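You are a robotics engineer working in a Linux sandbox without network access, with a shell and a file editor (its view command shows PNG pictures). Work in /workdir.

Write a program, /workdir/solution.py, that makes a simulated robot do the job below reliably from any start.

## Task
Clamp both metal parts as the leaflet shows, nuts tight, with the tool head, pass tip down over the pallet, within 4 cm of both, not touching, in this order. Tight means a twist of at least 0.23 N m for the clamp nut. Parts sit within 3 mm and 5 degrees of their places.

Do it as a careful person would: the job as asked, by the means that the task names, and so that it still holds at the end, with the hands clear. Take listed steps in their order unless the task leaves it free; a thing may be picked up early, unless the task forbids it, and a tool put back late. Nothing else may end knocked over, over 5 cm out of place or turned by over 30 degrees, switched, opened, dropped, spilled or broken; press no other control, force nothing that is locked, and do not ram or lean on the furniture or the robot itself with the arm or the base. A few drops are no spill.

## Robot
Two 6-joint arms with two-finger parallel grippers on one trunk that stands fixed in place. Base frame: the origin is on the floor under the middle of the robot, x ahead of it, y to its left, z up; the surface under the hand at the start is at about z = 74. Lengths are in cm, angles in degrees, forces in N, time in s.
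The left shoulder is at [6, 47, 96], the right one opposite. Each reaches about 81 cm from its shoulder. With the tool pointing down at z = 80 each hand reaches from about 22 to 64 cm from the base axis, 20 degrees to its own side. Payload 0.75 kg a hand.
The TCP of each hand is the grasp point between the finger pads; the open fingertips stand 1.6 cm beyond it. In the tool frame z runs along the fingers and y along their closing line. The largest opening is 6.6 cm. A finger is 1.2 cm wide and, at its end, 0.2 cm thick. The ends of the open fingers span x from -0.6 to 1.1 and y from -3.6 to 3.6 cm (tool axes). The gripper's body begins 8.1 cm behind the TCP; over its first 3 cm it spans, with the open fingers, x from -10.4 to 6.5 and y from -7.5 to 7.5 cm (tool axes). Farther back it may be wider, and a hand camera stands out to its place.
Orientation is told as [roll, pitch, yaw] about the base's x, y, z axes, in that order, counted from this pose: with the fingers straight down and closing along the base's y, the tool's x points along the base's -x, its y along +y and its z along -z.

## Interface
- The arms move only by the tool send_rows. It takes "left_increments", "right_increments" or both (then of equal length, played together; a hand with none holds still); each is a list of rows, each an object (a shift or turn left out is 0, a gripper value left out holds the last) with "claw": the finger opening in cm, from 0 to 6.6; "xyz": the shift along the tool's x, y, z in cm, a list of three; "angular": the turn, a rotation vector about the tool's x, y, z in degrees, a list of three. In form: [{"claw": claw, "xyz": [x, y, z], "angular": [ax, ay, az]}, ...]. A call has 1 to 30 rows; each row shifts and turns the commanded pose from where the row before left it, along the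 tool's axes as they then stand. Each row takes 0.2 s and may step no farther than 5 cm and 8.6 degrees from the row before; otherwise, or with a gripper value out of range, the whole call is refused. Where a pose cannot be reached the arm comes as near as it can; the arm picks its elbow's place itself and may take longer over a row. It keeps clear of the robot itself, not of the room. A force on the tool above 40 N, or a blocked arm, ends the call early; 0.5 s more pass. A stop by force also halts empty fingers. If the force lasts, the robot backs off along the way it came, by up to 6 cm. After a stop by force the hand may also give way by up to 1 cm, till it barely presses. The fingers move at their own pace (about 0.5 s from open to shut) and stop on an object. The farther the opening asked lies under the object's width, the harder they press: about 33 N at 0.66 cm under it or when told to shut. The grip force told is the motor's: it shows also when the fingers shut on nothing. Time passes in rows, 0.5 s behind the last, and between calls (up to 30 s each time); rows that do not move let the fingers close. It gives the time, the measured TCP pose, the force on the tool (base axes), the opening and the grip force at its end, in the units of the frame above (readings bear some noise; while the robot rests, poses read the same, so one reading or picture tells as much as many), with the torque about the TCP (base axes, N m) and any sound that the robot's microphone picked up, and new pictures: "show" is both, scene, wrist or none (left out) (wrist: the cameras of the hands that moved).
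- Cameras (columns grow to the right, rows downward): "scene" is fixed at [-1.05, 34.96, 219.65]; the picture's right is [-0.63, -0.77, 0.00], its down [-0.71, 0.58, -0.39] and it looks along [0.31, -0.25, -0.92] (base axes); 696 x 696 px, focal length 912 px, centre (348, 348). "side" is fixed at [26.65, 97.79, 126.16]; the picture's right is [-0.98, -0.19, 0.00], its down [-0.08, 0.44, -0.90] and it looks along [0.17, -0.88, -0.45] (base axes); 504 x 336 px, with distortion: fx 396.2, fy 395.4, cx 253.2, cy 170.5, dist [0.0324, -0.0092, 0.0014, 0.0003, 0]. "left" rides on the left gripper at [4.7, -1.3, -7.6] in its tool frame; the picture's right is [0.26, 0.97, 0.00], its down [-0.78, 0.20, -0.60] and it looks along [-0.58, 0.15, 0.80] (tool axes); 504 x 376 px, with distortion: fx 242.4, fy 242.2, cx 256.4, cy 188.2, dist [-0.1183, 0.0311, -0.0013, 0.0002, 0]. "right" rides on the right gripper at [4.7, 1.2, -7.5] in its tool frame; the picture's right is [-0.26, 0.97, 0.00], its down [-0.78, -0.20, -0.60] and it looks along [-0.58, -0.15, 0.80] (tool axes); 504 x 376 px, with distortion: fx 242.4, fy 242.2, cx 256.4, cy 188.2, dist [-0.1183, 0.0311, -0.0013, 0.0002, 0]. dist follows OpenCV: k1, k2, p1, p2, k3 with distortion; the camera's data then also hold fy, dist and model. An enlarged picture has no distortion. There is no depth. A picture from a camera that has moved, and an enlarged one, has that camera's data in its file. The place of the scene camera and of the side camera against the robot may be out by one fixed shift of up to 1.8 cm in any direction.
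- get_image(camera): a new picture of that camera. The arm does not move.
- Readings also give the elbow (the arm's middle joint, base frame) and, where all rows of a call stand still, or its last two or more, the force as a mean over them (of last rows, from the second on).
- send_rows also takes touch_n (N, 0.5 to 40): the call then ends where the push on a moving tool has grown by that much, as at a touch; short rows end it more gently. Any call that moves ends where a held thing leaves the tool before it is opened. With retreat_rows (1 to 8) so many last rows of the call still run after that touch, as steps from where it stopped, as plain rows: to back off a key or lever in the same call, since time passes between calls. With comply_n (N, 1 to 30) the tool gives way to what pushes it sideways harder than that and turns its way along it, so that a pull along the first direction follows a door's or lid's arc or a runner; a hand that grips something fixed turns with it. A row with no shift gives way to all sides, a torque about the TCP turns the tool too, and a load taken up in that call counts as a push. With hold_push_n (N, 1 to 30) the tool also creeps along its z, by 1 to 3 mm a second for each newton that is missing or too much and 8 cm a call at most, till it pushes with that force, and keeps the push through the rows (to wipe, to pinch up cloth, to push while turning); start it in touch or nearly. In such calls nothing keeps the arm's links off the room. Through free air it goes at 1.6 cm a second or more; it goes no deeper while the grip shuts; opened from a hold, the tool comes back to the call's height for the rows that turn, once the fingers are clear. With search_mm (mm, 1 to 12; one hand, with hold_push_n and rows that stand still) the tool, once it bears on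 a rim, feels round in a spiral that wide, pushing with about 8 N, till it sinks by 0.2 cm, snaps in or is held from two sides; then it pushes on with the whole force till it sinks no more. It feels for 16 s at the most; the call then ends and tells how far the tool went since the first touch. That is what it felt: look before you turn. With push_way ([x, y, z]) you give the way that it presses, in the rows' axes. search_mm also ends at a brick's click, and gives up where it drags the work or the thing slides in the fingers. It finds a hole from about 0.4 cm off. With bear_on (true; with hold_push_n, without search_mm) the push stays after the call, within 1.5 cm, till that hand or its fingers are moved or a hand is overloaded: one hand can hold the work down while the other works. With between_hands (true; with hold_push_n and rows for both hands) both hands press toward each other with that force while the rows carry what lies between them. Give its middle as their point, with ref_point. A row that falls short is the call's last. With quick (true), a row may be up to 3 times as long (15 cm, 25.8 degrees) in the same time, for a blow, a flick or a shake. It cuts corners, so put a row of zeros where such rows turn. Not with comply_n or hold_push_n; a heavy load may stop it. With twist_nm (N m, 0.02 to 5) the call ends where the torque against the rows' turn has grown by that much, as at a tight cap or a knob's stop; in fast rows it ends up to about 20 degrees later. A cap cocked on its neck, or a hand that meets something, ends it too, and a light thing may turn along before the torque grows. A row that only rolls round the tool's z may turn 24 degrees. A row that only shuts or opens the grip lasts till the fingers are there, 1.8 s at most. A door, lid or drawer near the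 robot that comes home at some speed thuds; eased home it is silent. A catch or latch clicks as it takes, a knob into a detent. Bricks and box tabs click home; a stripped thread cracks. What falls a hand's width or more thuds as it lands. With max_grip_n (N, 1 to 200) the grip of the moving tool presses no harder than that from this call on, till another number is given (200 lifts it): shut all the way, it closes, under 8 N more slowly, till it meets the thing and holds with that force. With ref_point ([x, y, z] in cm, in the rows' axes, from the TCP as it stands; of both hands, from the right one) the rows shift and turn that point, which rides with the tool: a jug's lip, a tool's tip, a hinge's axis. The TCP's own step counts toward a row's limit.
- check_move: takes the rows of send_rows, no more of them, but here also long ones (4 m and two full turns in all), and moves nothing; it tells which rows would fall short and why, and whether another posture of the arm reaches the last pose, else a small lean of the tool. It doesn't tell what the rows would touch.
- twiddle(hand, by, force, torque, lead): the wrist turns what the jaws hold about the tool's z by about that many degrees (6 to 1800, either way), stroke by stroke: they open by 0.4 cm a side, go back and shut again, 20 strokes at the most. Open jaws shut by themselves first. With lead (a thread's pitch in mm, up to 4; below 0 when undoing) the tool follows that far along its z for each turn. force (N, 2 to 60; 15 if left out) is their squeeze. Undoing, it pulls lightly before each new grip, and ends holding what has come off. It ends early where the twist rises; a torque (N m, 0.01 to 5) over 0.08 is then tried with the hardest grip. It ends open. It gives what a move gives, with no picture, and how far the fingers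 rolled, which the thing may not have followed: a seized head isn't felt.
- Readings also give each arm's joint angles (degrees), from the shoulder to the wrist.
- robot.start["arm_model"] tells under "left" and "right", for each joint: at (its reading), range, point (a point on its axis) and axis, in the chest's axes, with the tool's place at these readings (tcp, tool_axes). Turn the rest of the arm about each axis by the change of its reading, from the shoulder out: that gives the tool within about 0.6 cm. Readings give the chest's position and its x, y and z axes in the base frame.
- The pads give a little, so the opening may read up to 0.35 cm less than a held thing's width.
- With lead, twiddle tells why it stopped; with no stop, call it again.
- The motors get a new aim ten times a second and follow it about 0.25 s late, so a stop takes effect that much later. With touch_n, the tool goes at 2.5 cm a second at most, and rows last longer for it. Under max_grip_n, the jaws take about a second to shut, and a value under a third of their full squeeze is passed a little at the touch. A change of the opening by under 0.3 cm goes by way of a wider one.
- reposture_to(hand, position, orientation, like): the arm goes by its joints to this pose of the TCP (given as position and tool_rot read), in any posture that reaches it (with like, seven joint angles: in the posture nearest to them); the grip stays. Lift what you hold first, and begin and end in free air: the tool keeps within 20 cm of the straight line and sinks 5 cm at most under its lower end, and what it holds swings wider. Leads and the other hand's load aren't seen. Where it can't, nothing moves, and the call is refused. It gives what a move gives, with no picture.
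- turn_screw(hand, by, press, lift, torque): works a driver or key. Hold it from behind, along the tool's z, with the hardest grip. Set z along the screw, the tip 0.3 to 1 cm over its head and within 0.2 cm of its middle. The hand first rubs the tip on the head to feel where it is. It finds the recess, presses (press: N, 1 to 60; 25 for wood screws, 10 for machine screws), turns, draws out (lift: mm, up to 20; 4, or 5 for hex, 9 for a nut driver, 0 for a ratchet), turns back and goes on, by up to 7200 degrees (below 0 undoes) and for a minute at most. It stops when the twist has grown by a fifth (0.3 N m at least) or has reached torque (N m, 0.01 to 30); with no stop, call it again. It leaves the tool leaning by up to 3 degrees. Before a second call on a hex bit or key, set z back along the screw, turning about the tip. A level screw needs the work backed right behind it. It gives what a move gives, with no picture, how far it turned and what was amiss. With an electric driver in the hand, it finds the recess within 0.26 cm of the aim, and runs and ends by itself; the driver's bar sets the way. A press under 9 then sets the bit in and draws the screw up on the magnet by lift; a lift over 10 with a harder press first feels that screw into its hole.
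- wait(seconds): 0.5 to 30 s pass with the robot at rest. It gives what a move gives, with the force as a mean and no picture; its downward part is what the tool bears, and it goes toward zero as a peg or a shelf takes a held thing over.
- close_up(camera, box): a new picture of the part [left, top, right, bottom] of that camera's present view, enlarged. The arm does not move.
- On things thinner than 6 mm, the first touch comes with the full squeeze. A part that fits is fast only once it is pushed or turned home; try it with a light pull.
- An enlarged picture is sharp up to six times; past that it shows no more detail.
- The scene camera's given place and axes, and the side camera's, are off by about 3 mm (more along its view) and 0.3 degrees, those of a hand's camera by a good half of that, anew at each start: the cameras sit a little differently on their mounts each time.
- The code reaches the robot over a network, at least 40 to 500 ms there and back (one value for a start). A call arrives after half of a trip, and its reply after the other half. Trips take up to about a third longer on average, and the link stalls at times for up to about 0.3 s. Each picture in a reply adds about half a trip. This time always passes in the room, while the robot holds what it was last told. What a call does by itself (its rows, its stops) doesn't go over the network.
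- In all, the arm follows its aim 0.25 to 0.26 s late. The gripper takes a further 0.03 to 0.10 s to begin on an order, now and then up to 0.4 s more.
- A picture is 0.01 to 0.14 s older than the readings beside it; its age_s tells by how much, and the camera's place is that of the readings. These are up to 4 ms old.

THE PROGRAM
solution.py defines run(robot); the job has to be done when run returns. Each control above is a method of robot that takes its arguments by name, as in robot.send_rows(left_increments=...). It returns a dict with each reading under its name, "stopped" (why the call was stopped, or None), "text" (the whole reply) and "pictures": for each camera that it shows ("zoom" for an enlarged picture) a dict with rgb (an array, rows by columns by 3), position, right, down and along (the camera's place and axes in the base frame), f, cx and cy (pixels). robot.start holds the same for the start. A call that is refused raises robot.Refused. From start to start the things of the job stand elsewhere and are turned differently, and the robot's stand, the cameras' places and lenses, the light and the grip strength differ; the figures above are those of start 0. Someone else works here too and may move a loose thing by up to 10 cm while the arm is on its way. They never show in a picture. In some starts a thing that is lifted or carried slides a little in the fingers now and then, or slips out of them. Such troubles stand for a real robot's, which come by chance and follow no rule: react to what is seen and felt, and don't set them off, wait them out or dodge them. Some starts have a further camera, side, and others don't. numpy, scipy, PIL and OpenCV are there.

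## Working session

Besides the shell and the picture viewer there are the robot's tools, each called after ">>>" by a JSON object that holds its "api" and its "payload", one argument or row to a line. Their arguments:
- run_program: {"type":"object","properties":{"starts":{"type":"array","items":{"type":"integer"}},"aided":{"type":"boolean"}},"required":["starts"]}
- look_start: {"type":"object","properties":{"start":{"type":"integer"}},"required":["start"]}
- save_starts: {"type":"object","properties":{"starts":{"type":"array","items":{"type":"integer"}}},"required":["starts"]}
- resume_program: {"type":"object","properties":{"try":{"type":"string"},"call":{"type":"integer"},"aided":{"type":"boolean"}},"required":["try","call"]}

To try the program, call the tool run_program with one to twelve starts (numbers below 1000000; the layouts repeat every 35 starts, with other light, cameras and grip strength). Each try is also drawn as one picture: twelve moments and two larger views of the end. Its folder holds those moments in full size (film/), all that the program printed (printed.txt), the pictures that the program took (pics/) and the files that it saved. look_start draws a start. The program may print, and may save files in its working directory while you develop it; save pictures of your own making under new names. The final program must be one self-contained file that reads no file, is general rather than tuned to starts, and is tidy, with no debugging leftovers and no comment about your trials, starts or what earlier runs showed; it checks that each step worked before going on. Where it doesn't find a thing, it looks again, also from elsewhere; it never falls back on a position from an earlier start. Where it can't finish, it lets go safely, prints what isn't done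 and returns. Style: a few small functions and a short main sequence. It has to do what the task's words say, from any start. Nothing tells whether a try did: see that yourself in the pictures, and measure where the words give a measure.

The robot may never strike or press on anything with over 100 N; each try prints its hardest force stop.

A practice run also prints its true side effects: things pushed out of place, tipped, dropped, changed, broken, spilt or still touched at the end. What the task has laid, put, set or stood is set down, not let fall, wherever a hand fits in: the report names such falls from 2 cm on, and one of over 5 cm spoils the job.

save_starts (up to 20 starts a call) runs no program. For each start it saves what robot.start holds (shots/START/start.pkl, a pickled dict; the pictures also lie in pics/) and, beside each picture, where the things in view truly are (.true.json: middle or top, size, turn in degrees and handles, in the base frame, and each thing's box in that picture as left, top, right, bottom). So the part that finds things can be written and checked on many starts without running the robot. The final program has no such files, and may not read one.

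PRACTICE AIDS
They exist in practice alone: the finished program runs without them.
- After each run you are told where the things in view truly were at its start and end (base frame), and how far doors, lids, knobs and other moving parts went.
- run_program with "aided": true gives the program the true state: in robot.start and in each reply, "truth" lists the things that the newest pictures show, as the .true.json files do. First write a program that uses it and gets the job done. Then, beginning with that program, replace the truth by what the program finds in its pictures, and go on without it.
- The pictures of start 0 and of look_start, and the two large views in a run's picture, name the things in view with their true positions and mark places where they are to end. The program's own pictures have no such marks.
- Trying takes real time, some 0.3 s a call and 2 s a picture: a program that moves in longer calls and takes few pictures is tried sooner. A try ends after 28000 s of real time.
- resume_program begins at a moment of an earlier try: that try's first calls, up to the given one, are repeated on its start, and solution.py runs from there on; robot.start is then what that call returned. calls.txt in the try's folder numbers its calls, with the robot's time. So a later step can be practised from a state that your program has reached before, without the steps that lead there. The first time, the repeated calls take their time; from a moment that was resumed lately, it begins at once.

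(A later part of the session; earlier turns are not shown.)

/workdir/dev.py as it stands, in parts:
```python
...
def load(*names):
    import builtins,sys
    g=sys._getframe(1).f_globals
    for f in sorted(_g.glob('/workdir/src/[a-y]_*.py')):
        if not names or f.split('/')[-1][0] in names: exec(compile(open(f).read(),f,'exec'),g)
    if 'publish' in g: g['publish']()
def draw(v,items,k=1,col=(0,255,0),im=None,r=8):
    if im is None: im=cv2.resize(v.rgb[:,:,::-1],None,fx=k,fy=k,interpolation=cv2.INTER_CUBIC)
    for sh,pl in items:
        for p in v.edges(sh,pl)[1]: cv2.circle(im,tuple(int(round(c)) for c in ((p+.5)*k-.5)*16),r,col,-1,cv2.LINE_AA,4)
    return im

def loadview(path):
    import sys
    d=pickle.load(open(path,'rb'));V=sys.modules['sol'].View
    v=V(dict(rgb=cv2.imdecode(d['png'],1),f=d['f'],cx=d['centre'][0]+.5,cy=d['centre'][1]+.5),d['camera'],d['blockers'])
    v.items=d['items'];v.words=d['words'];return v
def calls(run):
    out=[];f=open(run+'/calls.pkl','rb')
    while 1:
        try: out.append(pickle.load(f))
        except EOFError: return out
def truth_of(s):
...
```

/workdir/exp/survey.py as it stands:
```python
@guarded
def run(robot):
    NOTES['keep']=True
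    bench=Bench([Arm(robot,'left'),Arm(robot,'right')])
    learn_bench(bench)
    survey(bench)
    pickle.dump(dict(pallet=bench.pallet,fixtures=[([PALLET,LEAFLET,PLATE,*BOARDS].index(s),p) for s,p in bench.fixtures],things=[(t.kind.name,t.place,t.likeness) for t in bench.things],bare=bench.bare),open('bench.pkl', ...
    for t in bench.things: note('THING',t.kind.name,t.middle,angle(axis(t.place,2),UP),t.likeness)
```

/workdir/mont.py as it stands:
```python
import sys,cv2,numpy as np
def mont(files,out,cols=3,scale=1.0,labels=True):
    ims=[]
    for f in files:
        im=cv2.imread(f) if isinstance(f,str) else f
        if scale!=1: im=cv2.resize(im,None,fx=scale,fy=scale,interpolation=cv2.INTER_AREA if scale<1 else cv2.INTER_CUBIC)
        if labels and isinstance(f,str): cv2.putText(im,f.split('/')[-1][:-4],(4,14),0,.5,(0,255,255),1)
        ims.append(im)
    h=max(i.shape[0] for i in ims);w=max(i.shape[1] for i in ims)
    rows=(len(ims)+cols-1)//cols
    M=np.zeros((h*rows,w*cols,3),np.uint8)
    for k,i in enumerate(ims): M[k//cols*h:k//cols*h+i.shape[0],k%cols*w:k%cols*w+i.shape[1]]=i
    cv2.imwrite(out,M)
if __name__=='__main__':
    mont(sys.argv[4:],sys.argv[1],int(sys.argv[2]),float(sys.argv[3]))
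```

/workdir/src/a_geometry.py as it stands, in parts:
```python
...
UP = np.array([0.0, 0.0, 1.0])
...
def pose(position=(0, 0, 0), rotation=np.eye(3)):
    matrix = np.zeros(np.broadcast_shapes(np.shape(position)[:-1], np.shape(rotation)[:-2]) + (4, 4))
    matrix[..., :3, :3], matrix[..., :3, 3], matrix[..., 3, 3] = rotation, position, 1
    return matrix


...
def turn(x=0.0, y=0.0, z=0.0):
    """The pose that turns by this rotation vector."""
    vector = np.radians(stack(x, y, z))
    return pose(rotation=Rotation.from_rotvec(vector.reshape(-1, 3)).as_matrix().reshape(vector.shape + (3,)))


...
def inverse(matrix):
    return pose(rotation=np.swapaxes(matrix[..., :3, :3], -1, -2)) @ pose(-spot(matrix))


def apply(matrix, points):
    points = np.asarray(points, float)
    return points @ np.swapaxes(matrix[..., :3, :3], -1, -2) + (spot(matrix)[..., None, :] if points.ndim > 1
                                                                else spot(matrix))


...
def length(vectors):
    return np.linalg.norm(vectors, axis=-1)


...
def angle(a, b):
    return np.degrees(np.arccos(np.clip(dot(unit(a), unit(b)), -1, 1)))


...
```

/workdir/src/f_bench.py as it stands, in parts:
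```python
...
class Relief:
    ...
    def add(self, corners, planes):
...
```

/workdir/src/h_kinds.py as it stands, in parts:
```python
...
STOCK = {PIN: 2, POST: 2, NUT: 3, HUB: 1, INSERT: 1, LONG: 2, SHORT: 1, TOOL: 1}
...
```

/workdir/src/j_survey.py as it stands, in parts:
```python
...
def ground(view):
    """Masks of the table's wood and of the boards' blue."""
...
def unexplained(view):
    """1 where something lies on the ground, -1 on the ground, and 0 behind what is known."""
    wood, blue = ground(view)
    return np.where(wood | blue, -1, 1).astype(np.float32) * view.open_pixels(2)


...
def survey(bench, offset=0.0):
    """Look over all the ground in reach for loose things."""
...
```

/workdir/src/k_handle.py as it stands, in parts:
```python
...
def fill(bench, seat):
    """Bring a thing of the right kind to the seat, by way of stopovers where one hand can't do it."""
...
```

>>> {"api": "run_program", "payload": {
  "starts": [2,5,6,7,9,10,12,15,17,19]
}}

```text
start 2: the program ran to its end; ended at 187 s after 152 calls; force stops 0; side effects: none; picture: runs/011_start2/film.png
truly, at the start (base frame, cm): pallet middle [34.0, 9.5, 77.8], turned 91.0 degrees; dowel pin middle [42.0, 41.3, 76.1], turned -121.0 degrees; dowel pin middle [54.8, 25.5, 75.3], turned -115.0 degrees; tread insert middle [56.5, 55.0, 76.3], turned 87.0 degrees; hub blank middle [40.9, 60.4, 75.9], turned 39.0 degrees; heel post middle [47.3, 44.1, 76.1], turned 159.0 degrees; heel post middle [31.0, 39.4, 76.1], turned -9.0 degrees; long strap middle [59.6, -19.8, 74.6], turned -20.0 degrees; long strap middle [28.7, -34.6, 75.1], turned 112.0 degrees; short strap middle [47.2, -4.0, 74.6], turned -34.0 degrees; clamp nut middle [38.8, -25.5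, 76.1], turned 12.0 degrees; clamp nut middle [43.3, -18.3, 76.1], turned -87.0 degrees; clamp nut middle [35.4, -36.2, 75.3], turned -68.0 degrees; tool head middle [36.6, -42.5, 76.1], turned 131.0 degrees; clamp board middle [38.5, -22.5, 77.3], turned -90.0 degrees; leaflet middle [68.0, 13.3, 87.3], turned -92.0 degrees
truly, at the end (base frame, cm): pallet middle [34.0, 9.5, 77.8], turned 91.0 degrees; dowel pin middle [42.0, 41.3, 76.1], turned -121.0 degrees; dowel pin middle [54.8, 25.5, 75.3], turned -115.0 degrees; tread insert middle [56.5, 55.0, 76.3], turned 87.0 degrees; hub blank middle [40.9, 60.4, 75.9], turned 39.0 degrees; heel post middle [47.3, 44.1, 76.1], turned 159.0 degrees; heel post middle [31.0, 39.4, 76.1], turned -9.0 degrees; long strap middle [59.6, -19.8, 74.6], turned -20.0 degrees; long strap middle [28.7, -34.6, 75.1], turned 112.0 degrees; short strap middle [47.2, -4.0, 74.6], turned -34.0 degrees; clamp nut middle [38.8, -25.5, 76.1], turned 12.0 degrees; clamp nut middle [43.3, -18.3, 76.1], turned -87.0 degrees; clamp nut middle [35.4, -36.2, 75.3], turned -68.0 degrees; tool head middle [36.6, -42.5, 76.1], turned 131.0 degrees; workpiece board middle [38.5, 42.5, 75.0], turned -90.0 degrees; clamp board middle [38.5, -22.5, 77.3], turned -90.0 degrees

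start 5: the program ran to its end; ended at 188 s after 152 calls; force stops 0; side effects: none; picture: runs/011_start5/film.png
truly, at the start (base frame, cm): pallet middle [43.5, 5.0, 77.8], turned -90.0 degrees; dowel pin middle [42.8, 48.4, 75.3], turned -80.0 degrees; dowel pin middle [54.3, 22.7, 75.3], turned -138.0 degrees; tread insert middle [41.6, 32.3, 76.7], turned 113.0 degrees; hub blank middle [59.8, 50.1, 76.4], turned -102.0 degrees; heel post middle [32.8, 41.3, 76.1], turned 90.0 degrees; heel post middle [49.7, 25.5, 75.1], turned -1.0 degrees; long strap middle [54.3, -11.9, 74.6], turned -99.0 degrees; long strap middle [47.7, -21.5, 75.8], turned 160.0 degrees; short strap middle [30.7, -22.4, 75.7], turned 148.0 degrees; clamp nut middle [35.1, -31.4, 76.1], turned 77.0 degrees; clamp nut middle [59.7, -17.9, 75.3], turned -158.0 degrees; clamp nut middle [34.3, -11.8, 75.3], turned 176.0 degrees; tool head middle [31.0, -31.0, 77.1], turned 11.0 degrees; clamp board middle [43.5, -27.5, 77.3], turned -90.0 degrees; workpiece board middle [43.5, 37.5, 75.0], turned -90.0 degrees
truly, at the end (base frame, cm): pallet middle [43.5, 5.0, 77.8], turned -90.0 degrees; dowel pin middle [42.8, 48.4, 75.3], turned -80.0 degrees; dowel pin middle [54.3, 22.7, 75.3], turned -138.0 degrees; tread insert middle [41.6, 32.3, 76.7], turned 113.0 degrees; hub blank middle [59.8, 50.1, 76.4], turned -102.0 degrees; heel post middle [32.8, 41.3, 76.1], turned 90.0 degrees; heel post middle [49.7, 25.5, 75.1], turned -1.0 degrees; long strap middle [54.3, -11.9, 74.6], turned -99.0 degrees; long strap middle [47.7, -21.5, 75.8], turned 160.0 degrees; short strap middle [30.7, -22.4, 75.7], turned 148.0 degrees; clamp nut middle [35.1, -31.4, 76.1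], turned 77.0 degrees; clamp nut middle [34.3, -11.8, 75.3], turned 176.0 degrees; tool head middle [31.0, -31.0, 77.1], turned 11.0 degrees; workpiece board middle [43.5, 37.5, 75.0], turned -90.0 degrees; clamp board middle [43.5, -27.5, 77.3], turned -90.0 degrees

start 6: the program ran to its end; ended at 176 s after 150 calls; force stops 0; side effects: none; picture: runs/011_start6/film.png
truly, at the start (base frame, cm): pallet middle [44.2, -8.7, 77.8], turned -88.0 degrees; dowel pin middle [56.3, 6.8, 75.3], turned 167.0 degrees; dowel pin middle [32.4, -8.9, 75.3], turned -131.0 degrees; tread insert middle [39.9, 31.3, 76.7], turned 103.0 degrees; hub blank middle [59.1, 21.3, 76.7], turned 153.0 degrees; heel post middle [59.9, 6.4, 75.3], turned 101.0 degrees; heel post middle [44.8, 43.2, 75.3], turned 5.0 degrees; long strap middle [31.1, -33.8, 75.6], turned 102.0 degrees; long strap middle [29.5, -57.0, 74.6], turned 113.0 degrees; short strap middle [62.2, -35.8, 74.6], turned -64.0 degrees; clamp nut middle [39.5, -57.8, 75.3], turned -105.0 degrees; clamp nut middle [51.7, -54.5, 75.3], turned 149.0 degrees; clamp nut middle [55.9, -27.1, 75.3], turned 79.0 degrees; tool head middle [56.2, -44.7, 77.1], turned -57.0 degrees; workpiece board middle [45.1, 24.7, 75.0], turned -89.0 degrees; clamp board middle [43.5, -42.5, 77.3], turned -90.0 degrees
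truly, at the end (base frame, cm): pallet middle [44.2, -8.7, 77.8], turned -88.0 degrees; dowel pin middle [56.3, 6.8, 75.3], turned 167.0 degrees; dowel pin middle [32.4, -8.9, 75.3], turned -131.0 degrees; tread insert middle [39.9, 31.3, 76.7], turned 103.0 degrees; hub blank middle [59.1, 21.3, 76.7], turned 153.0 degrees; heel post middle [59.9, 6.4, 75.3], turned 101.0 degrees; heel post middle [44.8, 43.2, 75.3], turned 5.0 degrees; long strap middle [31.1, -33.8, 75.6], turned 102.0 degrees; long strap middle [29.5, -57.0, 74.6], turned 113.0 degrees; short strap middle [62.2, -35.8, 74.6], turned -64.0 degrees; clamp nut middle [39.5, -57.8, 75.3], turned -105.0 degrees; clamp nut middle [51.7, -54.5, 75.3], turned 149.0 degrees; clamp nut middle [55.9, -27.1, 75.3], turned 79.0 degrees; tool head middle [56.2, -44.7, 77.1], turned -57.0 degrees; clamp board middle [43.5, -42.5, 77.3], turned -90.0 degrees; workpiece board middle [45.1, 24.7, 75.0], turned -89.0 degrees

start 7: the program ran to its end; ended at 240 s after 161 calls; force stops 0; side effects: none; picture: runs/011_start7/film.png
truly, at the start (base frame, cm): pallet middle [43.0, -6.2, 77.8], turned -90.0 degrees; dowel pin middle [54.9, 2.6, 75.3], turned 146.0 degrees; dowel pin middle [55.6, 38.9, 75.3], turned 39.0 degrees; tread insert middle [39.1, 36.3, 76.7], turned 92.0 degrees; hub blank middle [54.9, 24.3, 76.7], turned -136.0 degrees; heel post middle [57.6, 9.6, 75.3], turned 132.0 degrees; heel post middle [42.6, 16.4, 75.3], turned -94.0 degrees; long strap middle [33.6, -50.5, 75.0], turned -107.0 degrees; long strap middle [56.0, -6.3, 74.6], turned -167.0 degrees; short strap middle [31.5, -9.1, 74.6], turned -8.0 degrees; clamp nut middle [53.2, -50.2, 75.3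], turned 11.0 degrees; clamp nut middle [58.1, -34.1, 76.1], turned -109.0 degrees; clamp nut middle [55.6, -44.1, 76.1], turned -62.0 degrees; tool head middle [61.4, -11.1, 76.3], turned -18.0 degrees; clamp board middle [43.5, -37.5, 77.3], turned -90.0 degrees; workpiece board middle [43.5, 27.5, 75.0], turned -90.0 degrees
truly, at the end (base frame, cm): pallet middle [43.0, -6.2, 77.8], turned -90.0 degrees; dowel pin middle [54.9, 2.6, 75.3], turned 146.0 degrees; tread insert middle [39.1, 36.3, 76.7], turned 92.0 degrees; hub blank middle [54.9, 24.3, 76.7], turned -136.0 degrees; heel post middle [57.6, 9.6, 75.3], turned 132.0 degrees; heel post middle [42.6, 16.4, 75.3], turned -94.0 degrees; long strap middle [33.6, -50.5, 75.0], turned -107.0 degrees; long strap middle [56.0, -6.3, 74.6], turned -167.0 degrees; short strap middle [31.5, -9.1, 74.6], turned -8.0 degrees; clamp nut middle [53.2, -50.2, 75.3], turned 11.0 degrees; clamp nut middle [58.1, -34.1, 76.1], turned -109.0 degrees; clamp nut middle [55.6, -44.1, 76.1], turned -62.0 degrees; tool head middle [61.4, -11.1, 76.3], turned -18.0 degrees; clamp board middle [43.5, -37.5, 77.3], turned -90.0 degrees; workpiece board middle [43.5, 27.5, 75.0], turned -90.0 degrees

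start 9: the program ran to its end; ended at 188 s after 159 calls; force stops 0; side effects: none; picture: runs/011_start9/film.png
truly, at the start (base frame, cm): pallet middle [42.1, -4.9, 77.8], turned -91.0 degrees; dowel pin middle [26.6, 25.6, 74.6], turned -90.0 degrees; dowel pin middle [30.0, 8.4, 75.3], turned -29.0 degrees; tread insert middle [59.1, 36.4, 76.6], turned 159.0 degrees; hub blank middle [44.9, 39.3, 76.5], turned -104.0 degrees; heel post middle [31.8, -0.6, 75.3], turned 154.0 degrees; heel post middle [72.6, 23.5, 75.3], turned -31.0 degrees; long strap middle [59.0, -34.2, 75.4], turned -50.0 degrees; long strap middle [46.3, -34.3, 75.9], turned 109.0 degrees; short strap middle [50.1, -51.1, 75.0], turned 83.0 degrees; clamp nut middle [55.3, -24.6, 75.3], turned -85.0 degrees; clamp nut middle [35.1, -32.7, 76.1], turned -46.0 degrees; clamp nut middle [34.4, -41.3, 76.1], turned -70.0 degrees; tool head middle [61.9, -10.0, 76.1], turned 7.0 degrees; clamp board middle [44.3, -38.7, 77.3], turned -86.0 degrees; workpiece board middle [43.5, 27.5, 75.0], turned -90.0 degrees
truly, at the end (base frame, cm): pallet middle [42.1, -4.9, 77.8], turned -91.0 degrees; dowel pin middle [26.6, 25.6, 74.6], turned -90.0 degrees; dowel pin middle [30.0, 8.4, 75.3], turned -29.0 degrees; tread insert middle [59.1, 36.4, 76.6], turned 159.0 degrees; hub blank middle [44.9, 39.3, 76.5], turned -104.0 degrees; heel post middle [31.8, -0.6, 75.3], turned 154.0 degrees; heel post middle [72.6, 23.5, 75.3], turned -31.0 degrees; long strap middle [59.0, -34.2, 75.4], turned -50.0 degrees; long strap middle [46.3, -34.3, 75.9], turned 109.0 degrees; short strap middle [50.1, -51.1, 75.0], turned 83.0 degrees; clamp nut middle [55.3, -24.6, 75.3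], turned -85.0 degrees; clamp nut middle [35.1, -32.7, 76.1], turned -46.0 degrees; clamp nut middle [34.4, -41.3, 76.1], turned -70.0 degrees; tool head middle [61.9, -10.0, 76.1], turned 7.0 degrees; clamp board middle [44.3, -38.7, 77.3], turned -86.0 degrees; workpiece board middle [43.5, 27.5, 75.0], turned -90.0 degrees

start 10: the program ran to its end; ended at 180 s after 159 calls; force stops 0; side effects: none; picture: runs/011_start10/film.png
truly, at the start (base frame, cm): pallet middle [41.3, -6.3, 77.8], turned -90.0 degrees; dowel pin middle [28.6, 7.6, 75.3], turned 31.0 degrees; dowel pin middle [31.9, 9.9, 75.3], turned -130.0 degrees; tread insert middle [48.7, 45.3, 75.9], turned 106.0 degrees; hub blank middle [41.7, 27.8, 76.7], turned 4.0 degrees; heel post middle [37.1, 35.4, 76.1], turned 0.0 degrees; heel post middle [61.9, 37.8, 75.3], turned -88.0 degrees; long strap middle [57.5, -31.6, 75.4], turned 180.0 degrees; long strap middle [58.0, -7.8, 74.6], turned 42.0 degrees; short strap middle [49.4, -32.2, 75.4], turned -117.0 degrees; clamp nut middle [42.6, -47.2, 76.1], turned 158.0 degrees; clamp nut middle [53.2, -38.7, 76.1], turned -95.0 degrees; clamp nut middle [57.5, -55.3, 75.3], turned -110.0 degrees; tool head middle [53.6, -12.4, 76.1], turned 27.0 degrees; workpiece board middle [43.5, 27.5, 75.0], turned -90.0 degrees; clamp board middle [43.5, -37.5, 77.3], turned -90.0 degrees
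truly, at the end (base frame, cm): pallet middle [41.3, -6.3, 77.8], turned -90.0 degrees; dowel pin middle [28.6, 7.6, 75.3], turned 31.0 degrees; dowel pin middle [31.9, 9.9, 75.3], turned -130.0 degrees; tread insert middle [48.7, 45.3, 75.9], turned 106.0 degrees; hub blank middle [41.7, 27.8, 76.7], turned 4.0 degrees; heel post middle [37.1, 35.4, 76.1], turned 0.0 degrees; heel post middle [61.9, 37.8, 75.3], turned -88.0 degrees; long strap middle [57.5, -31.6, 75.4], turned 180.0 degrees; long strap middle [58.0, -7.8, 74.6], turned 42.0 degrees; short strap middle [49.4, -32.2, 75.4], turned -117.0 degrees; clamp nut middle [42.6, -47.2, 76.1], turned 158.0 degrees; clamp nut middle [53.2, -38.7, 76.1], turned -95.0 degrees; clamp nut middle [57.5, -55.3, 75.3], turned -110.0 degrees; tool head middle [53.6, -12.4, 76.1], turned 27.0 degrees; clamp board middle [43.5, -37.5, 77.3], turned -90.0 degrees; workpiece board middle [43.5, 27.5, 75.0], turned -90.0 degrees

start 12: the program ran to its end; ended at 20 s after 15 calls; force stops 1, the hardest at 40 N; side effects: none; picture: runs/011_start12/film.png
truly, at the start (base frame, cm): pallet middle [41.5, -10.0, 77.8], turned -93.0 degrees; dowel pin middle [49.7, 33.4, 75.3], turned 109.0 degrees; dowel pin middle [59.7, 33.8, 75.3], turned -16.0 degrees; tread insert middle [35.4, 30.9, 76.7], turned -140.0 degrees; hub blank middle [51.5, 23.7, 76.7], turned 128.0 degrees; heel post middle [55.1, 8.0, 75.3], turned -116.0 degrees; heel post middle [55.6, 0.1, 75.3], turned -177.0 degrees; long strap middle [61.5, -44.2, 75.0], turned -142.0 degrees; long strap middle [55.8, -22.6, 74.6], turned -69.0 degrees; short strap middle [55.1, -6.7, 74.6], turned 30.0 degrees; clamp nut middle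 [39.2, -43.7, 76.1], turned 174.0 degrees; clamp nut middle [57.5, -50.8, 76.1], turned 152.0 degrees; clamp nut middle [44.5, -44.9, 76.1], turned -147.0 degrees; tool head middle [36.7, -48.1, 76.9], turned 10.0 degrees; workpiece board middle [43.5, 22.5, 75.0], turned -90.0 degrees; clamp board middle [43.5, -42.5, 77.3], turned -90.0 degrees
truly, at the end (base frame, cm): pallet middle [41.5, -10.0, 77.8], turned -93.0 degrees; dowel pin middle [49.7, 33.4, 75.3], turned 109.0 degrees; dowel pin middle [59.7, 33.8, 75.3], turned -16.0 degrees; tread insert middle [35.4, 30.9, 76.7], turned -140.0 degrees; hub blank middle [51.5, 23.7, 76.7], turned 128.0 degrees; heel post middle [55.1, 8.0, 75.3], turned -116.0 degrees; heel post middle [55.6, 0.1, 75.3], turned -177.0 degrees; long strap middle [61.5, -44.2, 75.0], turned -142.0 degrees; long strap middle [55.8, -22.6, 74.6], turned -69.0 degrees; short strap middle [55.1, -6.7, 74.6], turned 30.0 degrees; clamp nut middle [39.2, -43.7, 76.1], turned 174.0 degrees; clamp nut middle [57.5, -50.8, 76.1], turned 152.0 degrees; clamp nut middle [44.5, -44.9, 76.1], turned -147.0 degrees; tool head middle [36.7, -48.1, 76.9], turned 10.0 degrees; workpiece board middle [43.5, 22.5, 75.0], turned -90.0 degrees; clamp board middle [43.5, -42.5, 77.3], turned -90.0 degrees
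ERR Failed('the left arm was stopped on its way: stopped in row 3 (left hand): the force on the tool pas

start 15: the program ran to its end; ended at 198 s after 154 calls; force stops 0; side effects: none; picture: runs/011_start15/film.png
truly, at the start (base frame, cm): pallet middle [45.4, -0.8, 77.8], turned -92.0 degrees; dowel pin middle [49.9, 43.7, 75.3], turned 133.0 degrees; dowel pin middle [58.0, 21.2, 75.3], turned -79.0 degrees; tread insert middle [54.3, 29.3, 76.7], turned 24.0 degrees; hub blank middle [34.5, 46.0, 76.3], turned 9.0 degrees; heel post middle [60.6, 38.4, 75.3], turned -173.0 degrees; heel post middle [37.6, 34.3, 76.1], turned 0.0 degrees; long strap middle [56.0, -36.9, 75.4], turned 94.0 degrees; long strap middle [57.9, -12.2, 74.6], turned -7.0 degrees; short strap middle [56.9, -24.7, 75.4], turned -176.0 degrees; clamp nut middle [46.7, -47.5, 75.3], turned 8.0 degrees; clamp nut middle [38.8, -38.1, 76.1], turned 79.0 degrees; clamp nut middle [30.4, -31.1, 76.1], turned -135.0 degrees; tool head middle [36.9, -19.7, 76.1], turned 169.0 degrees; clamp board middle [44.5, -33.6, 77.3], turned -87.0 degrees; workpiece board middle [43.5, 32.5, 75.0], turned -90.0 degrees
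truly, at the end (base frame, cm): pallet middle [45.4, -0.8, 77.8], turned -92.0 degrees; dowel pin middle [49.9, 43.7, 75.3], turned 133.0 degrees; dowel pin middle [58.0, 21.2, 75.3], turned -79.0 degrees; tread insert middle [54.3, 29.3, 76.7], turned 24.0 degrees; hub blank middle [34.5, 46.0, 76.3], turned 9.0 degrees; heel post middle [60.6, 38.4, 75.3], turned -173.0 degrees; heel post middle [37.6, 34.3, 76.1], turned 0.0 degrees; long strap middle [56.0, -36.9, 75.4], turned 94.0 degrees; long strap middle [57.9, -12.2, 74.6], turned -7.0 degrees; short strap middle [56.9, -24.7, 75.4], turned -176.0 degrees; clamp nut middle [46.7, -47.5, 75.3], turned 8.0 degrees; clamp nut middle [38.8, -38.1, 76.1], turned 79.0 degrees; clamp nut middle [30.4, -31.1, 76.1], turned -135.0 degrees; tool head middle [36.9, -19.7, 76.1], turned 169.0 degrees; clamp board middle [44.5, -33.6, 77.3], turned -87.0 degrees; workpiece board middle [43.5, 32.5, 75.0], turned -90.0 degrees

start 17: the program ran to its end; ended at 185 s after 161 calls; force stops 0; side effects: none; picture: runs/011_start17/film.png
truly, at the start (base frame, cm): pallet middle [48.8, 1.1, 77.8], turned -85.0 degrees; dowel pin middle [62.2, 0.9, 75.3], turned -113.0 degrees; dowel pin middle [57.1, 45.6, 75.3], turned -113.0 degrees; tread insert middle [46.5, 31.0, 76.7], turned -90.0 degrees; hub blank middle [71.9, 30.6, 75.9], turned 156.0 degrees; heel post middle [38.9, 39.0, 76.1], turned 53.0 degrees; heel post middle [60.1, 32.8, 76.1], turned 119.0 degrees; long strap middle [46.0, -44.6, 75.1], turned -136.0 degrees; long strap middle [65.5, -32.0, 75.1], turned -65.0 degrees; short strap middle [37.0, -30.4, 75.8], turned -90.0 degrees; clamp nut middle [64.4, -18.2, 75.3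], turned 11.0 degrees; clamp nut middle [33.5, -1.1, 75.3], turned 37.0 degrees; clamp nut middle [53.6, -36.8, 76.1], turned -5.0 degrees; tool head middle [54.6, -24.7, 77.1], turned 140.0 degrees; clamp board middle [48.5, -32.5, 77.3], turned -90.0 degrees; workpiece board middle [48.5, 32.5, 75.0], turned -90.0 degrees
truly, at the end (base frame, cm): pallet middle [48.8, 1.1, 77.8], turned -85.0 degrees; dowel pin middle [62.2, 0.9, 75.3], turned -113.0 degrees; dowel pin middle [57.1, 45.6, 75.3], turned -113.0 degrees; tread insert middle [46.5, 31.0, 76.7], turned -90.0 degrees; hub blank middle [71.9, 30.6, 75.9], turned 156.0 degrees; heel post middle [38.9, 39.0, 76.1], turned 53.0 degrees; heel post middle [60.1, 32.8, 76.1], turned 119.0 degrees; long strap middle [46.0, -44.6, 75.1], turned -136.0 degrees; long strap middle [65.5, -32.0, 75.1], turned -65.0 degrees; short strap middle [37.0, -30.4, 75.8], turned -90.0 degrees; clamp nut middle [64.4, -18.2, 75.3], turned 11.0 degrees; clamp nut middle [33.5, -1.1, 75.3], turned 37.0 degrees; clamp nut middle [53.6, -36.8, 76.1], turned -5.0 degrees; tool head middle [54.6, -24.7, 77.1], turned 140.0 degrees; workpiece board middle [48.5, 32.5, 75.0], turned -90.0 degrees; clamp board middle [48.5, -32.5, 77.3], turned -90.0 degrees

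start 19: the program ran to its end; ended at 188 s after 155 calls; force stops 0; side effects: none; picture: runs/011_start19/film.png
truly, at the start (base frame, cm): pallet middle [50.7, -10.2, 77.8], turned -92.0 degrees; dowel pin middle [37.7, -14.8, 75.3], turned -16.0 degrees; dowel pin middle [61.6, 2.3, 75.3], turned -111.0 degrees; tread insert middle [48.8, 18.1, 76.7], turned 88.0 degrees; hub blank middle [71.2, 22.8, 75.9], turned -11.0 degrees; heel post middle [37.4, 6.4, 75.3], turned 2.0 degrees; heel post middle [55.8, 33.6, 75.3], turned 178.0 degrees; long strap middle [38.5, -58.4, 74.6], turned 41.0 degrees; long strap middle [44.6, -33.4, 75.4], turned -10.0 degrees; short strap middle [66.3, -38.4, 75.0], turned 162.0 degrees; clamp nut middle [48.6, -55.7, 75.3], turned -68.0 degrees; clamp nut middle [33.9, -8.2, 75.3], turned 50.0 degrees; clamp nut middle [62.4, -33.0, 76.1], turned -57.0 degrees; tool head middle [64.8, -48.1, 76.3], turned 110.0 degrees; workpiece board middle [48.5, 22.5, 75.0], turned -90.0 degrees; clamp board middle [48.5, -42.5, 77.3], turned -90.0 degrees
truly, at the end (base frame, cm): pallet middle [50.7, -10.2, 77.8], turned -92.0 degrees; dowel pin middle [37.7, -14.8, 75.3], turned -16.0 degrees; dowel pin middle [61.6, 2.3, 75.3], turned -111.0 degrees; tread insert middle [48.8, 18.1, 76.7], turned 88.0 degrees; hub blank middle [71.2, 22.8, 75.9], turned -11.0 degrees; heel post middle [37.4, 6.4, 75.3], turned 2.0 degrees; heel post middle [55.8, 33.6, 75.3], turned 178.0 degrees; long strap middle [38.5, -58.4, 74.6], turned 41.0 degrees; long strap middle [44.6, -33.4, 75.4], turned -10.0 degrees; short strap middle [66.3, -38.4, 75.0], turned 162.0 degrees; clamp nut middle [48.6, -55.7, 75.3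], turned -68.0 degrees; clamp nut middle [33.9, -8.2, 75.3], turned 50.0 degrees; clamp nut middle [62.4, -33.0, 76.1], turned -57.0 degrees; tool head middle [64.8, -48.1, 76.3], turned 110.0 degrees; clamp board middle [48.5, -42.5, 77.3], turned -90.0 degrees; workpiece board middle [48.5, 22.5, 75.0], turned -90.0 degrees
```

```bash
cd /workdir
cat > cmp.py <<'E'
import sys,glob
from dev import *
load()
for d in sorted(glob.glob(f'runs/{sys.argv[1]}_start*')):
    s=int(d.split('start')[1])
    try: B=pickle.load(open(d+'/bench.pkl','rb'))
    except: continue
    T=truth_of(s);pal=[o for o in T if o['name']=='pallet'][0];D=pose((*pal['centre'][:2],74))@turn(z=pal['yaw'])@inverse(B['pallet'])
    K={k.name:k for k in STOCK};F=[(n,apply(D@p,K[n].middle),angle(p[:3,2],UP),l) for n,p,l in B['things']];out=[];used=set()
    for o in T:
        if o['name'] in K:
            i=min(range(len(F)),key=lambda i:length(F[i][1]-o['centre']));n,c,t,l=F[i];e=c-o['centre']
            if length(e)>3: out.append(f"MISSED {o['name']} {o['centre']}");continue
            used.add(i);dt=abs(t-o['tilt']);dt=min(dt,abs(180-t-o['tilt'])) if 'pin' in n else dt
            out.append(f"{'WRONG '+o['name']+'->' if n!=o['name'] else ''}{n[:7]} {l:.2f}"+(f" e{e.round(1)}" if length(e)>.9 else '')+(f' tilt{t:.0f}/{o["tilt"]}' if dt>7 else ''))
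    print(s,' | '.join(out),'  EXTRA',[(F[i][0],F[i][1].round(1).tolist(),round(float(F[i][3]),2)) for i in range(len(F)) if i not in used])
E
python3 cmp.py 011; grep -hE "cpu" runs/011_*/log.txt | tr '\n' ' '; python3 - <<'E'
from dev import *
C=calls('runs/011_start12')
for n,k,r in C[-5:]:
    if n=='send_rows': print(len(list(k.values())[0]),r['left_position'],r['left_joint angles'],r['left_wrist_force'],r['stopped'])
E
```

```text
10 dowel p 0.86 | dowel p 0.84 | tread i 0.61 | hub bla 0.64 | heel po 0.71 | heel po 0.56 | long st 0.71 | long st 0.62 e[ 0.6  0.2 -0.9] tilt7/0 | short s 0.64 | clamp n 0.70 e[-0.   0.7 -1.5] | clamp n 0.63 | clamp n 0.70 | tool he 0.50   EXTRA [('tread insert', [21.3, -5.5, 75.7], 0.39), ('long strap', [22.5, -16.9, 74.6], 0.35), ('tread insert', [21.1, -26.3, 75.8], 0.49), ('long strap', [22.5, -35.7, 74.6], 0.45), ('dowel pin', [23.1, -40.3, 74.6], 0.41), ('tread insert', [21.2, -64.5, 75.9], 0.58), ('long strap', [22.5, -54.7, 74.6], 0.58), ('long strap', [22.4, 9.4, 74.7], 0.39), ('tread insert', [21.2, 36.3, 76.2], 0.62), ('long strap', [65.6, 71.4, 74.5], 0.37)]
15 dowel p 0.55 | dowel p 0.64 | tread i 0.74 | hub bla 0.57 | heel po 0.72 | heel po 0.70 | long st 0.73 e[ 0.4 -0.5 -0.7] | long st 0.80 | short s 0.64 | clamp n 0.70 e[-0.  -0.2 -1.2] tilt12/0 | clamp n 0.65 | clamp n 0.66 e[ 0.2 -0.  -1.3] tilt11/0 | tool he 0.43   EXTRA [('tread insert', [21.1, -4.7, 75.7], 0.41), ('long strap', [22.6, -16.4, 74.1], 0.34), ('tread insert', [21.4, -27.2, 76.2], 0.49), ('long strap', [22.7, -37.0, 74.5], 0.46), ('tread insert', [21.1, -64.5, 75.9], 0.63), ('long strap', [22.4, -55.3, 74.7], 0.57), ('tread insert', [21.1, 5.6, 76.1], 0.38), ('long strap', [22.2, 16.6, 74.5], 0.32), ('tread insert', [21.0, 26.5, 76.0], 0.45), ('long strap',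 [22.2, 37.1, 74.5], 0.4), ('heel post', [32.8, 33.7, 75.7], 0.32), ('tread insert', [20.9, 64.9, 75.9], 0.5), ('long strap', [22.2, 55.2, 74.6], 0.41), ('dowel pin', [22.8, 50.4, 74.6], 0.34)]
17 dowel p 0.46 | dowel p 0.60 | tread i 0.63 | hub bla 0.49 | heel po 0.66 tilt16/0 | heel po 0.72 | long st 0.70 | long st 0.67 | short s 0.50 e[ 0.3 -0.3 -1.3] | clamp n 0.62 | clamp n 0.76 e[ 0.2  0.7 -1.6] tilt12/0 | clamp n 0.67 | tool he 0.50   EXTRA [('tread insert', [26.3, 2.0, 75.9], 0.82), ('tread insert', [25.9, -25.1, 76.2], 0.36), ('dowel pin', [43.9, -47.3, 75.4], 0.34), ('long strap', [27.3, -7.8, 74.6], 0.47), ('long strap', [27.3, -16.2, 74.6], 0.41), ('long strap', [27.3, 11.5, 74.5], 0.35), ('tread insert', [25.9, 24.4, 76.0], 0.35), ('tread insert', [33.2, 76.7, 75.9], 0.39)]
19 dowel p 0.63 tilt18/0 | dowel p 0.52 | tread i 0.69 | hub bla 0.54 | heel po 0.71 | heel po 0.86 | long st 0.68 | long st 0.63 | short s 0.57 e[ 0.4  0.7 -0.9] | clamp n 0.64 | clamp n 0.67 e[ 0.2 -0.3 -0.8] | clamp n 0.66 | tool he 0.54   EXTRA [('tread insert', [26.2, 2.3, 75.6], 0.82), ('tread insert', [26.0, -24.5, 76.0], 0.37), ('tread insert', [25.7, -10.6, 75.9], 0.45), ('long strap', [27.1, 11.4, 74.6], 0.37), ('tread insert', [25.6, 23.7, 75.8], 0.35)]
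2 dowel p 0.65 | dowel p 0.86 | tread i 0.66 | hub bla 0.68 | heel po 0.61 e[ 0.4 -0.9 -0.9] tilt19/0 | heel po 0.90 | long st 0.82 | long st 0.67 | short s 0.73 | clamp n 0.76 e[-0.2  0.2 -1.4] | clamp n 0.73 e[ 0.1  0.9 -1.2] tilt8/0 | clamp n 0.78 e[ 0.7  0.9 -1.1] tilt12/0 | tool he 0.45   EXTRA [('tread insert', [16.4, -3.4, 75.6], 0.48), ('tread insert', [16.0, -15.3, 74.4], 0.41), ('clamp nut', [28.4, -32.1, 76.8], 0.37), ('long strap', [17.7, -23.9, 74.7], 0.44), ('clamp nut', [39.2, 11.3, 75.4], 0.3), ('tread insert', [16.0, 9.3, 74.8], 0.34), ('long strap', [17.6, 23.0, 74.8], 0.4)]
5 dowel p 0.78 tilt9/0 | dowel p 0.79 | tread i 0.74 | hub bla 0.55 | heel po 0.55 e[ 0.3  0.1 -1.3] | heel po 0.59 | long st 0.85 e[ 0.9 -0.1 -0.8] | WRONG long strap->short s 0.63 e[ 1.  -0.6 -0.5] | short s 0.43 | clamp n 0.72 | clamp n 0.67 | clamp n 0.60 | tool he 0.37   EXTRA [('tread insert', [21.2, -4.9, 75.6], 0.39), ('dowel pin', [45.1, -20.5, 75.4], 0.47), ('dowel pin', [28.6, -21.1, 72.9], 0.38), ('long strap', [22.5, -16.8, 74.7], 0.37), ('tread insert', [21.2, -27.4, 76.9], 0.87), ('long strap', [22.4, -35.9, 74.7], 0.4), ('tread insert', [21.2, 6.8, 75.8], 0.41), ('long strap', [22.4, 16.4, 74.3], 0.32), ('tread insert', [21.3, 26.5, 75.9], 0.42), ('long strap', [22.6, 40.0, 74.6], 0.53), ('tread insert', [21.4, 65.0, 75.9], 0.47), ('long strap', [22.7, 51.3, 74.6], 0.54)]
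6 dowel p 0.60 | dowel p 0.81 | tread i 0.63 | hub bla 0.59 | heel po 0.75 | heel po 0.84 | long st 0.84 | long st 0.81 | short s 0.62 | clamp n 0.66 | clamp n 0.66 | clamp n 0.63 e[ 0.5  0.  -1.2] tilt12/0 | tool he 0.56   EXTRA [('long strap', [22.3, -8.9, 74.5], 0.39), ('long strap', [22.5, -16.7, 74.7], 0.32), ('tread insert', [21.4, -26.8, 76.3], 0.49), ('long strap', [22.6, -37.2, 74.5], 0.44), ('dowel pin', [23.4, -41.3, 75.3], 0.35), ('short strap', [62.0, -36.0, 75.3], 0.38), ('tread insert', [21.3, -64.7, 75.9], 0.63), ('long strap', [22.6, -55.7, 74.6], 0.6), ('tread insert', [21.1, 5.6, 75.7], 0.41), ('short strap', [40.7, 26.7, 73.9], 0.4), ('long strap', [22.3, 16.8, 74.5], 0.37), ('tread insert', [20.8, 26.6, 75.9], 0.45), ('tread insert', [20.8, 37.7, 75.9], 0.66)]
7 dowel p 0.46 | dowel p 0.74 | MISSED tread insert [39.1, 36.3, 76.7] | hub bla 0.56 | heel po 0.65 | heel po 0.68 | long st 0.71 | WRONG long strap->short s 0.62 | short s 0.81 | clamp n 0.66 | clamp n 0.62 | clamp n 0.68 | tool he 0.43   EXTRA [('dowel pin', [58.7, -5.6, 75.4], 0.42), ('long strap', [22.4, -16.8, 74.3], 0.35), ('tread insert', [21.3, -26.3, 75.7], 0.41), ('tread insert', [21.4, -37.5, 75.9], 0.61), ('long strap', [22.8, -50.4, 74.6], 0.44), ('tread insert', [21.6, -65.3, 75.8], 0.41), ('long strap', [22.6, 9.2, 74.7], 0.4), ('short strap', [22.5, 2.9, 74.2], 0.33), ('short strap', [40.6, 33.4, 75.2], 0.63), ('tread insert', [21.2, 26.9, 75.6], 0.42), ('short strap', [22.5, 39.5, 74.7], 0.38), ('dowel pin', [23.3, 19.9, 75.2], 0.34), ('long strap', [37.7, 40.5, 73.0], 0.55), ('tread insert', [20.7, 63.8, 75.8], 0.51), ('long strap', [22.0, 53.7, 74.7], 0.47), ('long strap', [27.2, 71.5, 74.6], 0.37)]
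9 dowel p 0.46 | dowel p 0.87 | tread i 0.69 | hub bla 0.48 | heel po 0.81 tilt11/0 | heel po 0.42 tilt179/0 | long st 0.70 | long st 0.60 | short s 0.60 | clamp n 0.69 e[ 0.2 -0.  -1.2] tilt7/0 | clamp n 0.62 | clamp n 0.65 | MISSED tool head [61.9, -10.0, 76.1]   EXTRA [('long strap', [22.1, -17.0, 74.8], 0.36), ('tread insert', [20.7, -27.3, 75.7], 0.47), ('long strap', [22.1, -37.3, 74.5], 0.41), ('short strap', [49.5, -50.4, 75.6], 0.36), ('tread insert', [21.1, -65.2, 75.9], 0.52), ('long strap', [22.3, -55.3, 74.6], 0.43), ('dowel pin', [23.0, -50.6, 74.6], 0.49), ('tread insert', [21.2, 6.0, 75.9], 0.41), ('long strap', [22.2, 22.9, 74.6], 0.63), ('tread insert', [20.6, 33.1, 75.7], 0.5), ('dowel pin', [67.4, 95.9, 74.6], 0.31)]
[159 180s] cpu 64.79 [15 20s] cpu 1.04 [154 195s] cpu 54.14 [161 185s] cpu 51.41 [155 188s] cpu 48.62 [152 186s] cpu 47.08 [152 187s] cpu 58.92 [150 176s] cpu 58.65 [161 234s] cpu 66.48 [159 187s] cpu 58.36 14 [36.39, -0.56, 92.24] [57.6, 25.4, 0.0, 86.5, -0.8, 36.9, 16.3] [12.1, -19.2, -1.0] None
6 [42.08, 1.37, 90.82] [51.6, 54.4, 0.0, 31.6, 0.0, 92.9, 0.1] [-22.5, 27.4, -5.5] None
6 [42.88, 2.54, 92.19] [50.3, 50.8, 0.0, 35.8, 0.2, 91.1, -2.6] [-21.6, 25.3, -7.6] stopped in row 3 (left hand): the force on the tool passed its limit at 40 N (the readings are from after the stop); the commanded pose is now the measured one
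```

```bash
cd /workdir; cat > /tmp/a.py <<'E'
from dev import *
load()
import glob
ims=[]
for s,c in ((5,(47.7,-21.5)),(7,(56,-6.3)),(7,(39.1,36.3)),(9,(61.9,-10)),(9,(72.6,23.5)),(2,(38.8,-25.5)),(2,(47.3,44.1))):
    k=0
    for f in sorted(glob.glob(f'runs/011_start{s}/dbg/*.pkl')):
        w=pickle.load(open(f,'rb'))['words']
        if w[0]=='blob' and length(w[1][:2]-c)<(5.5 if s==9 else 4) and k<3:
            v=loadview(f);k+=1
            im=draw(v,v.items,1);u=unexplained(v);cv2.drawContours(im,cv2.findContours((u>0).astype(np.uint8),1,1)[0],-1,(0,0,255))
            cv2.putText(im,f"{s} {f[-7:-4]} {w[3] if len(w)>3 else ''} {w[5] if len(w)>3 else 0:.2f}",(3,16),0,.6,(0,255,255),2);ims.append(im)
mont(ims,'view/a.png',5,0.75)
E
python3 - < /tmp/a.py
```

```text
(no output)
```

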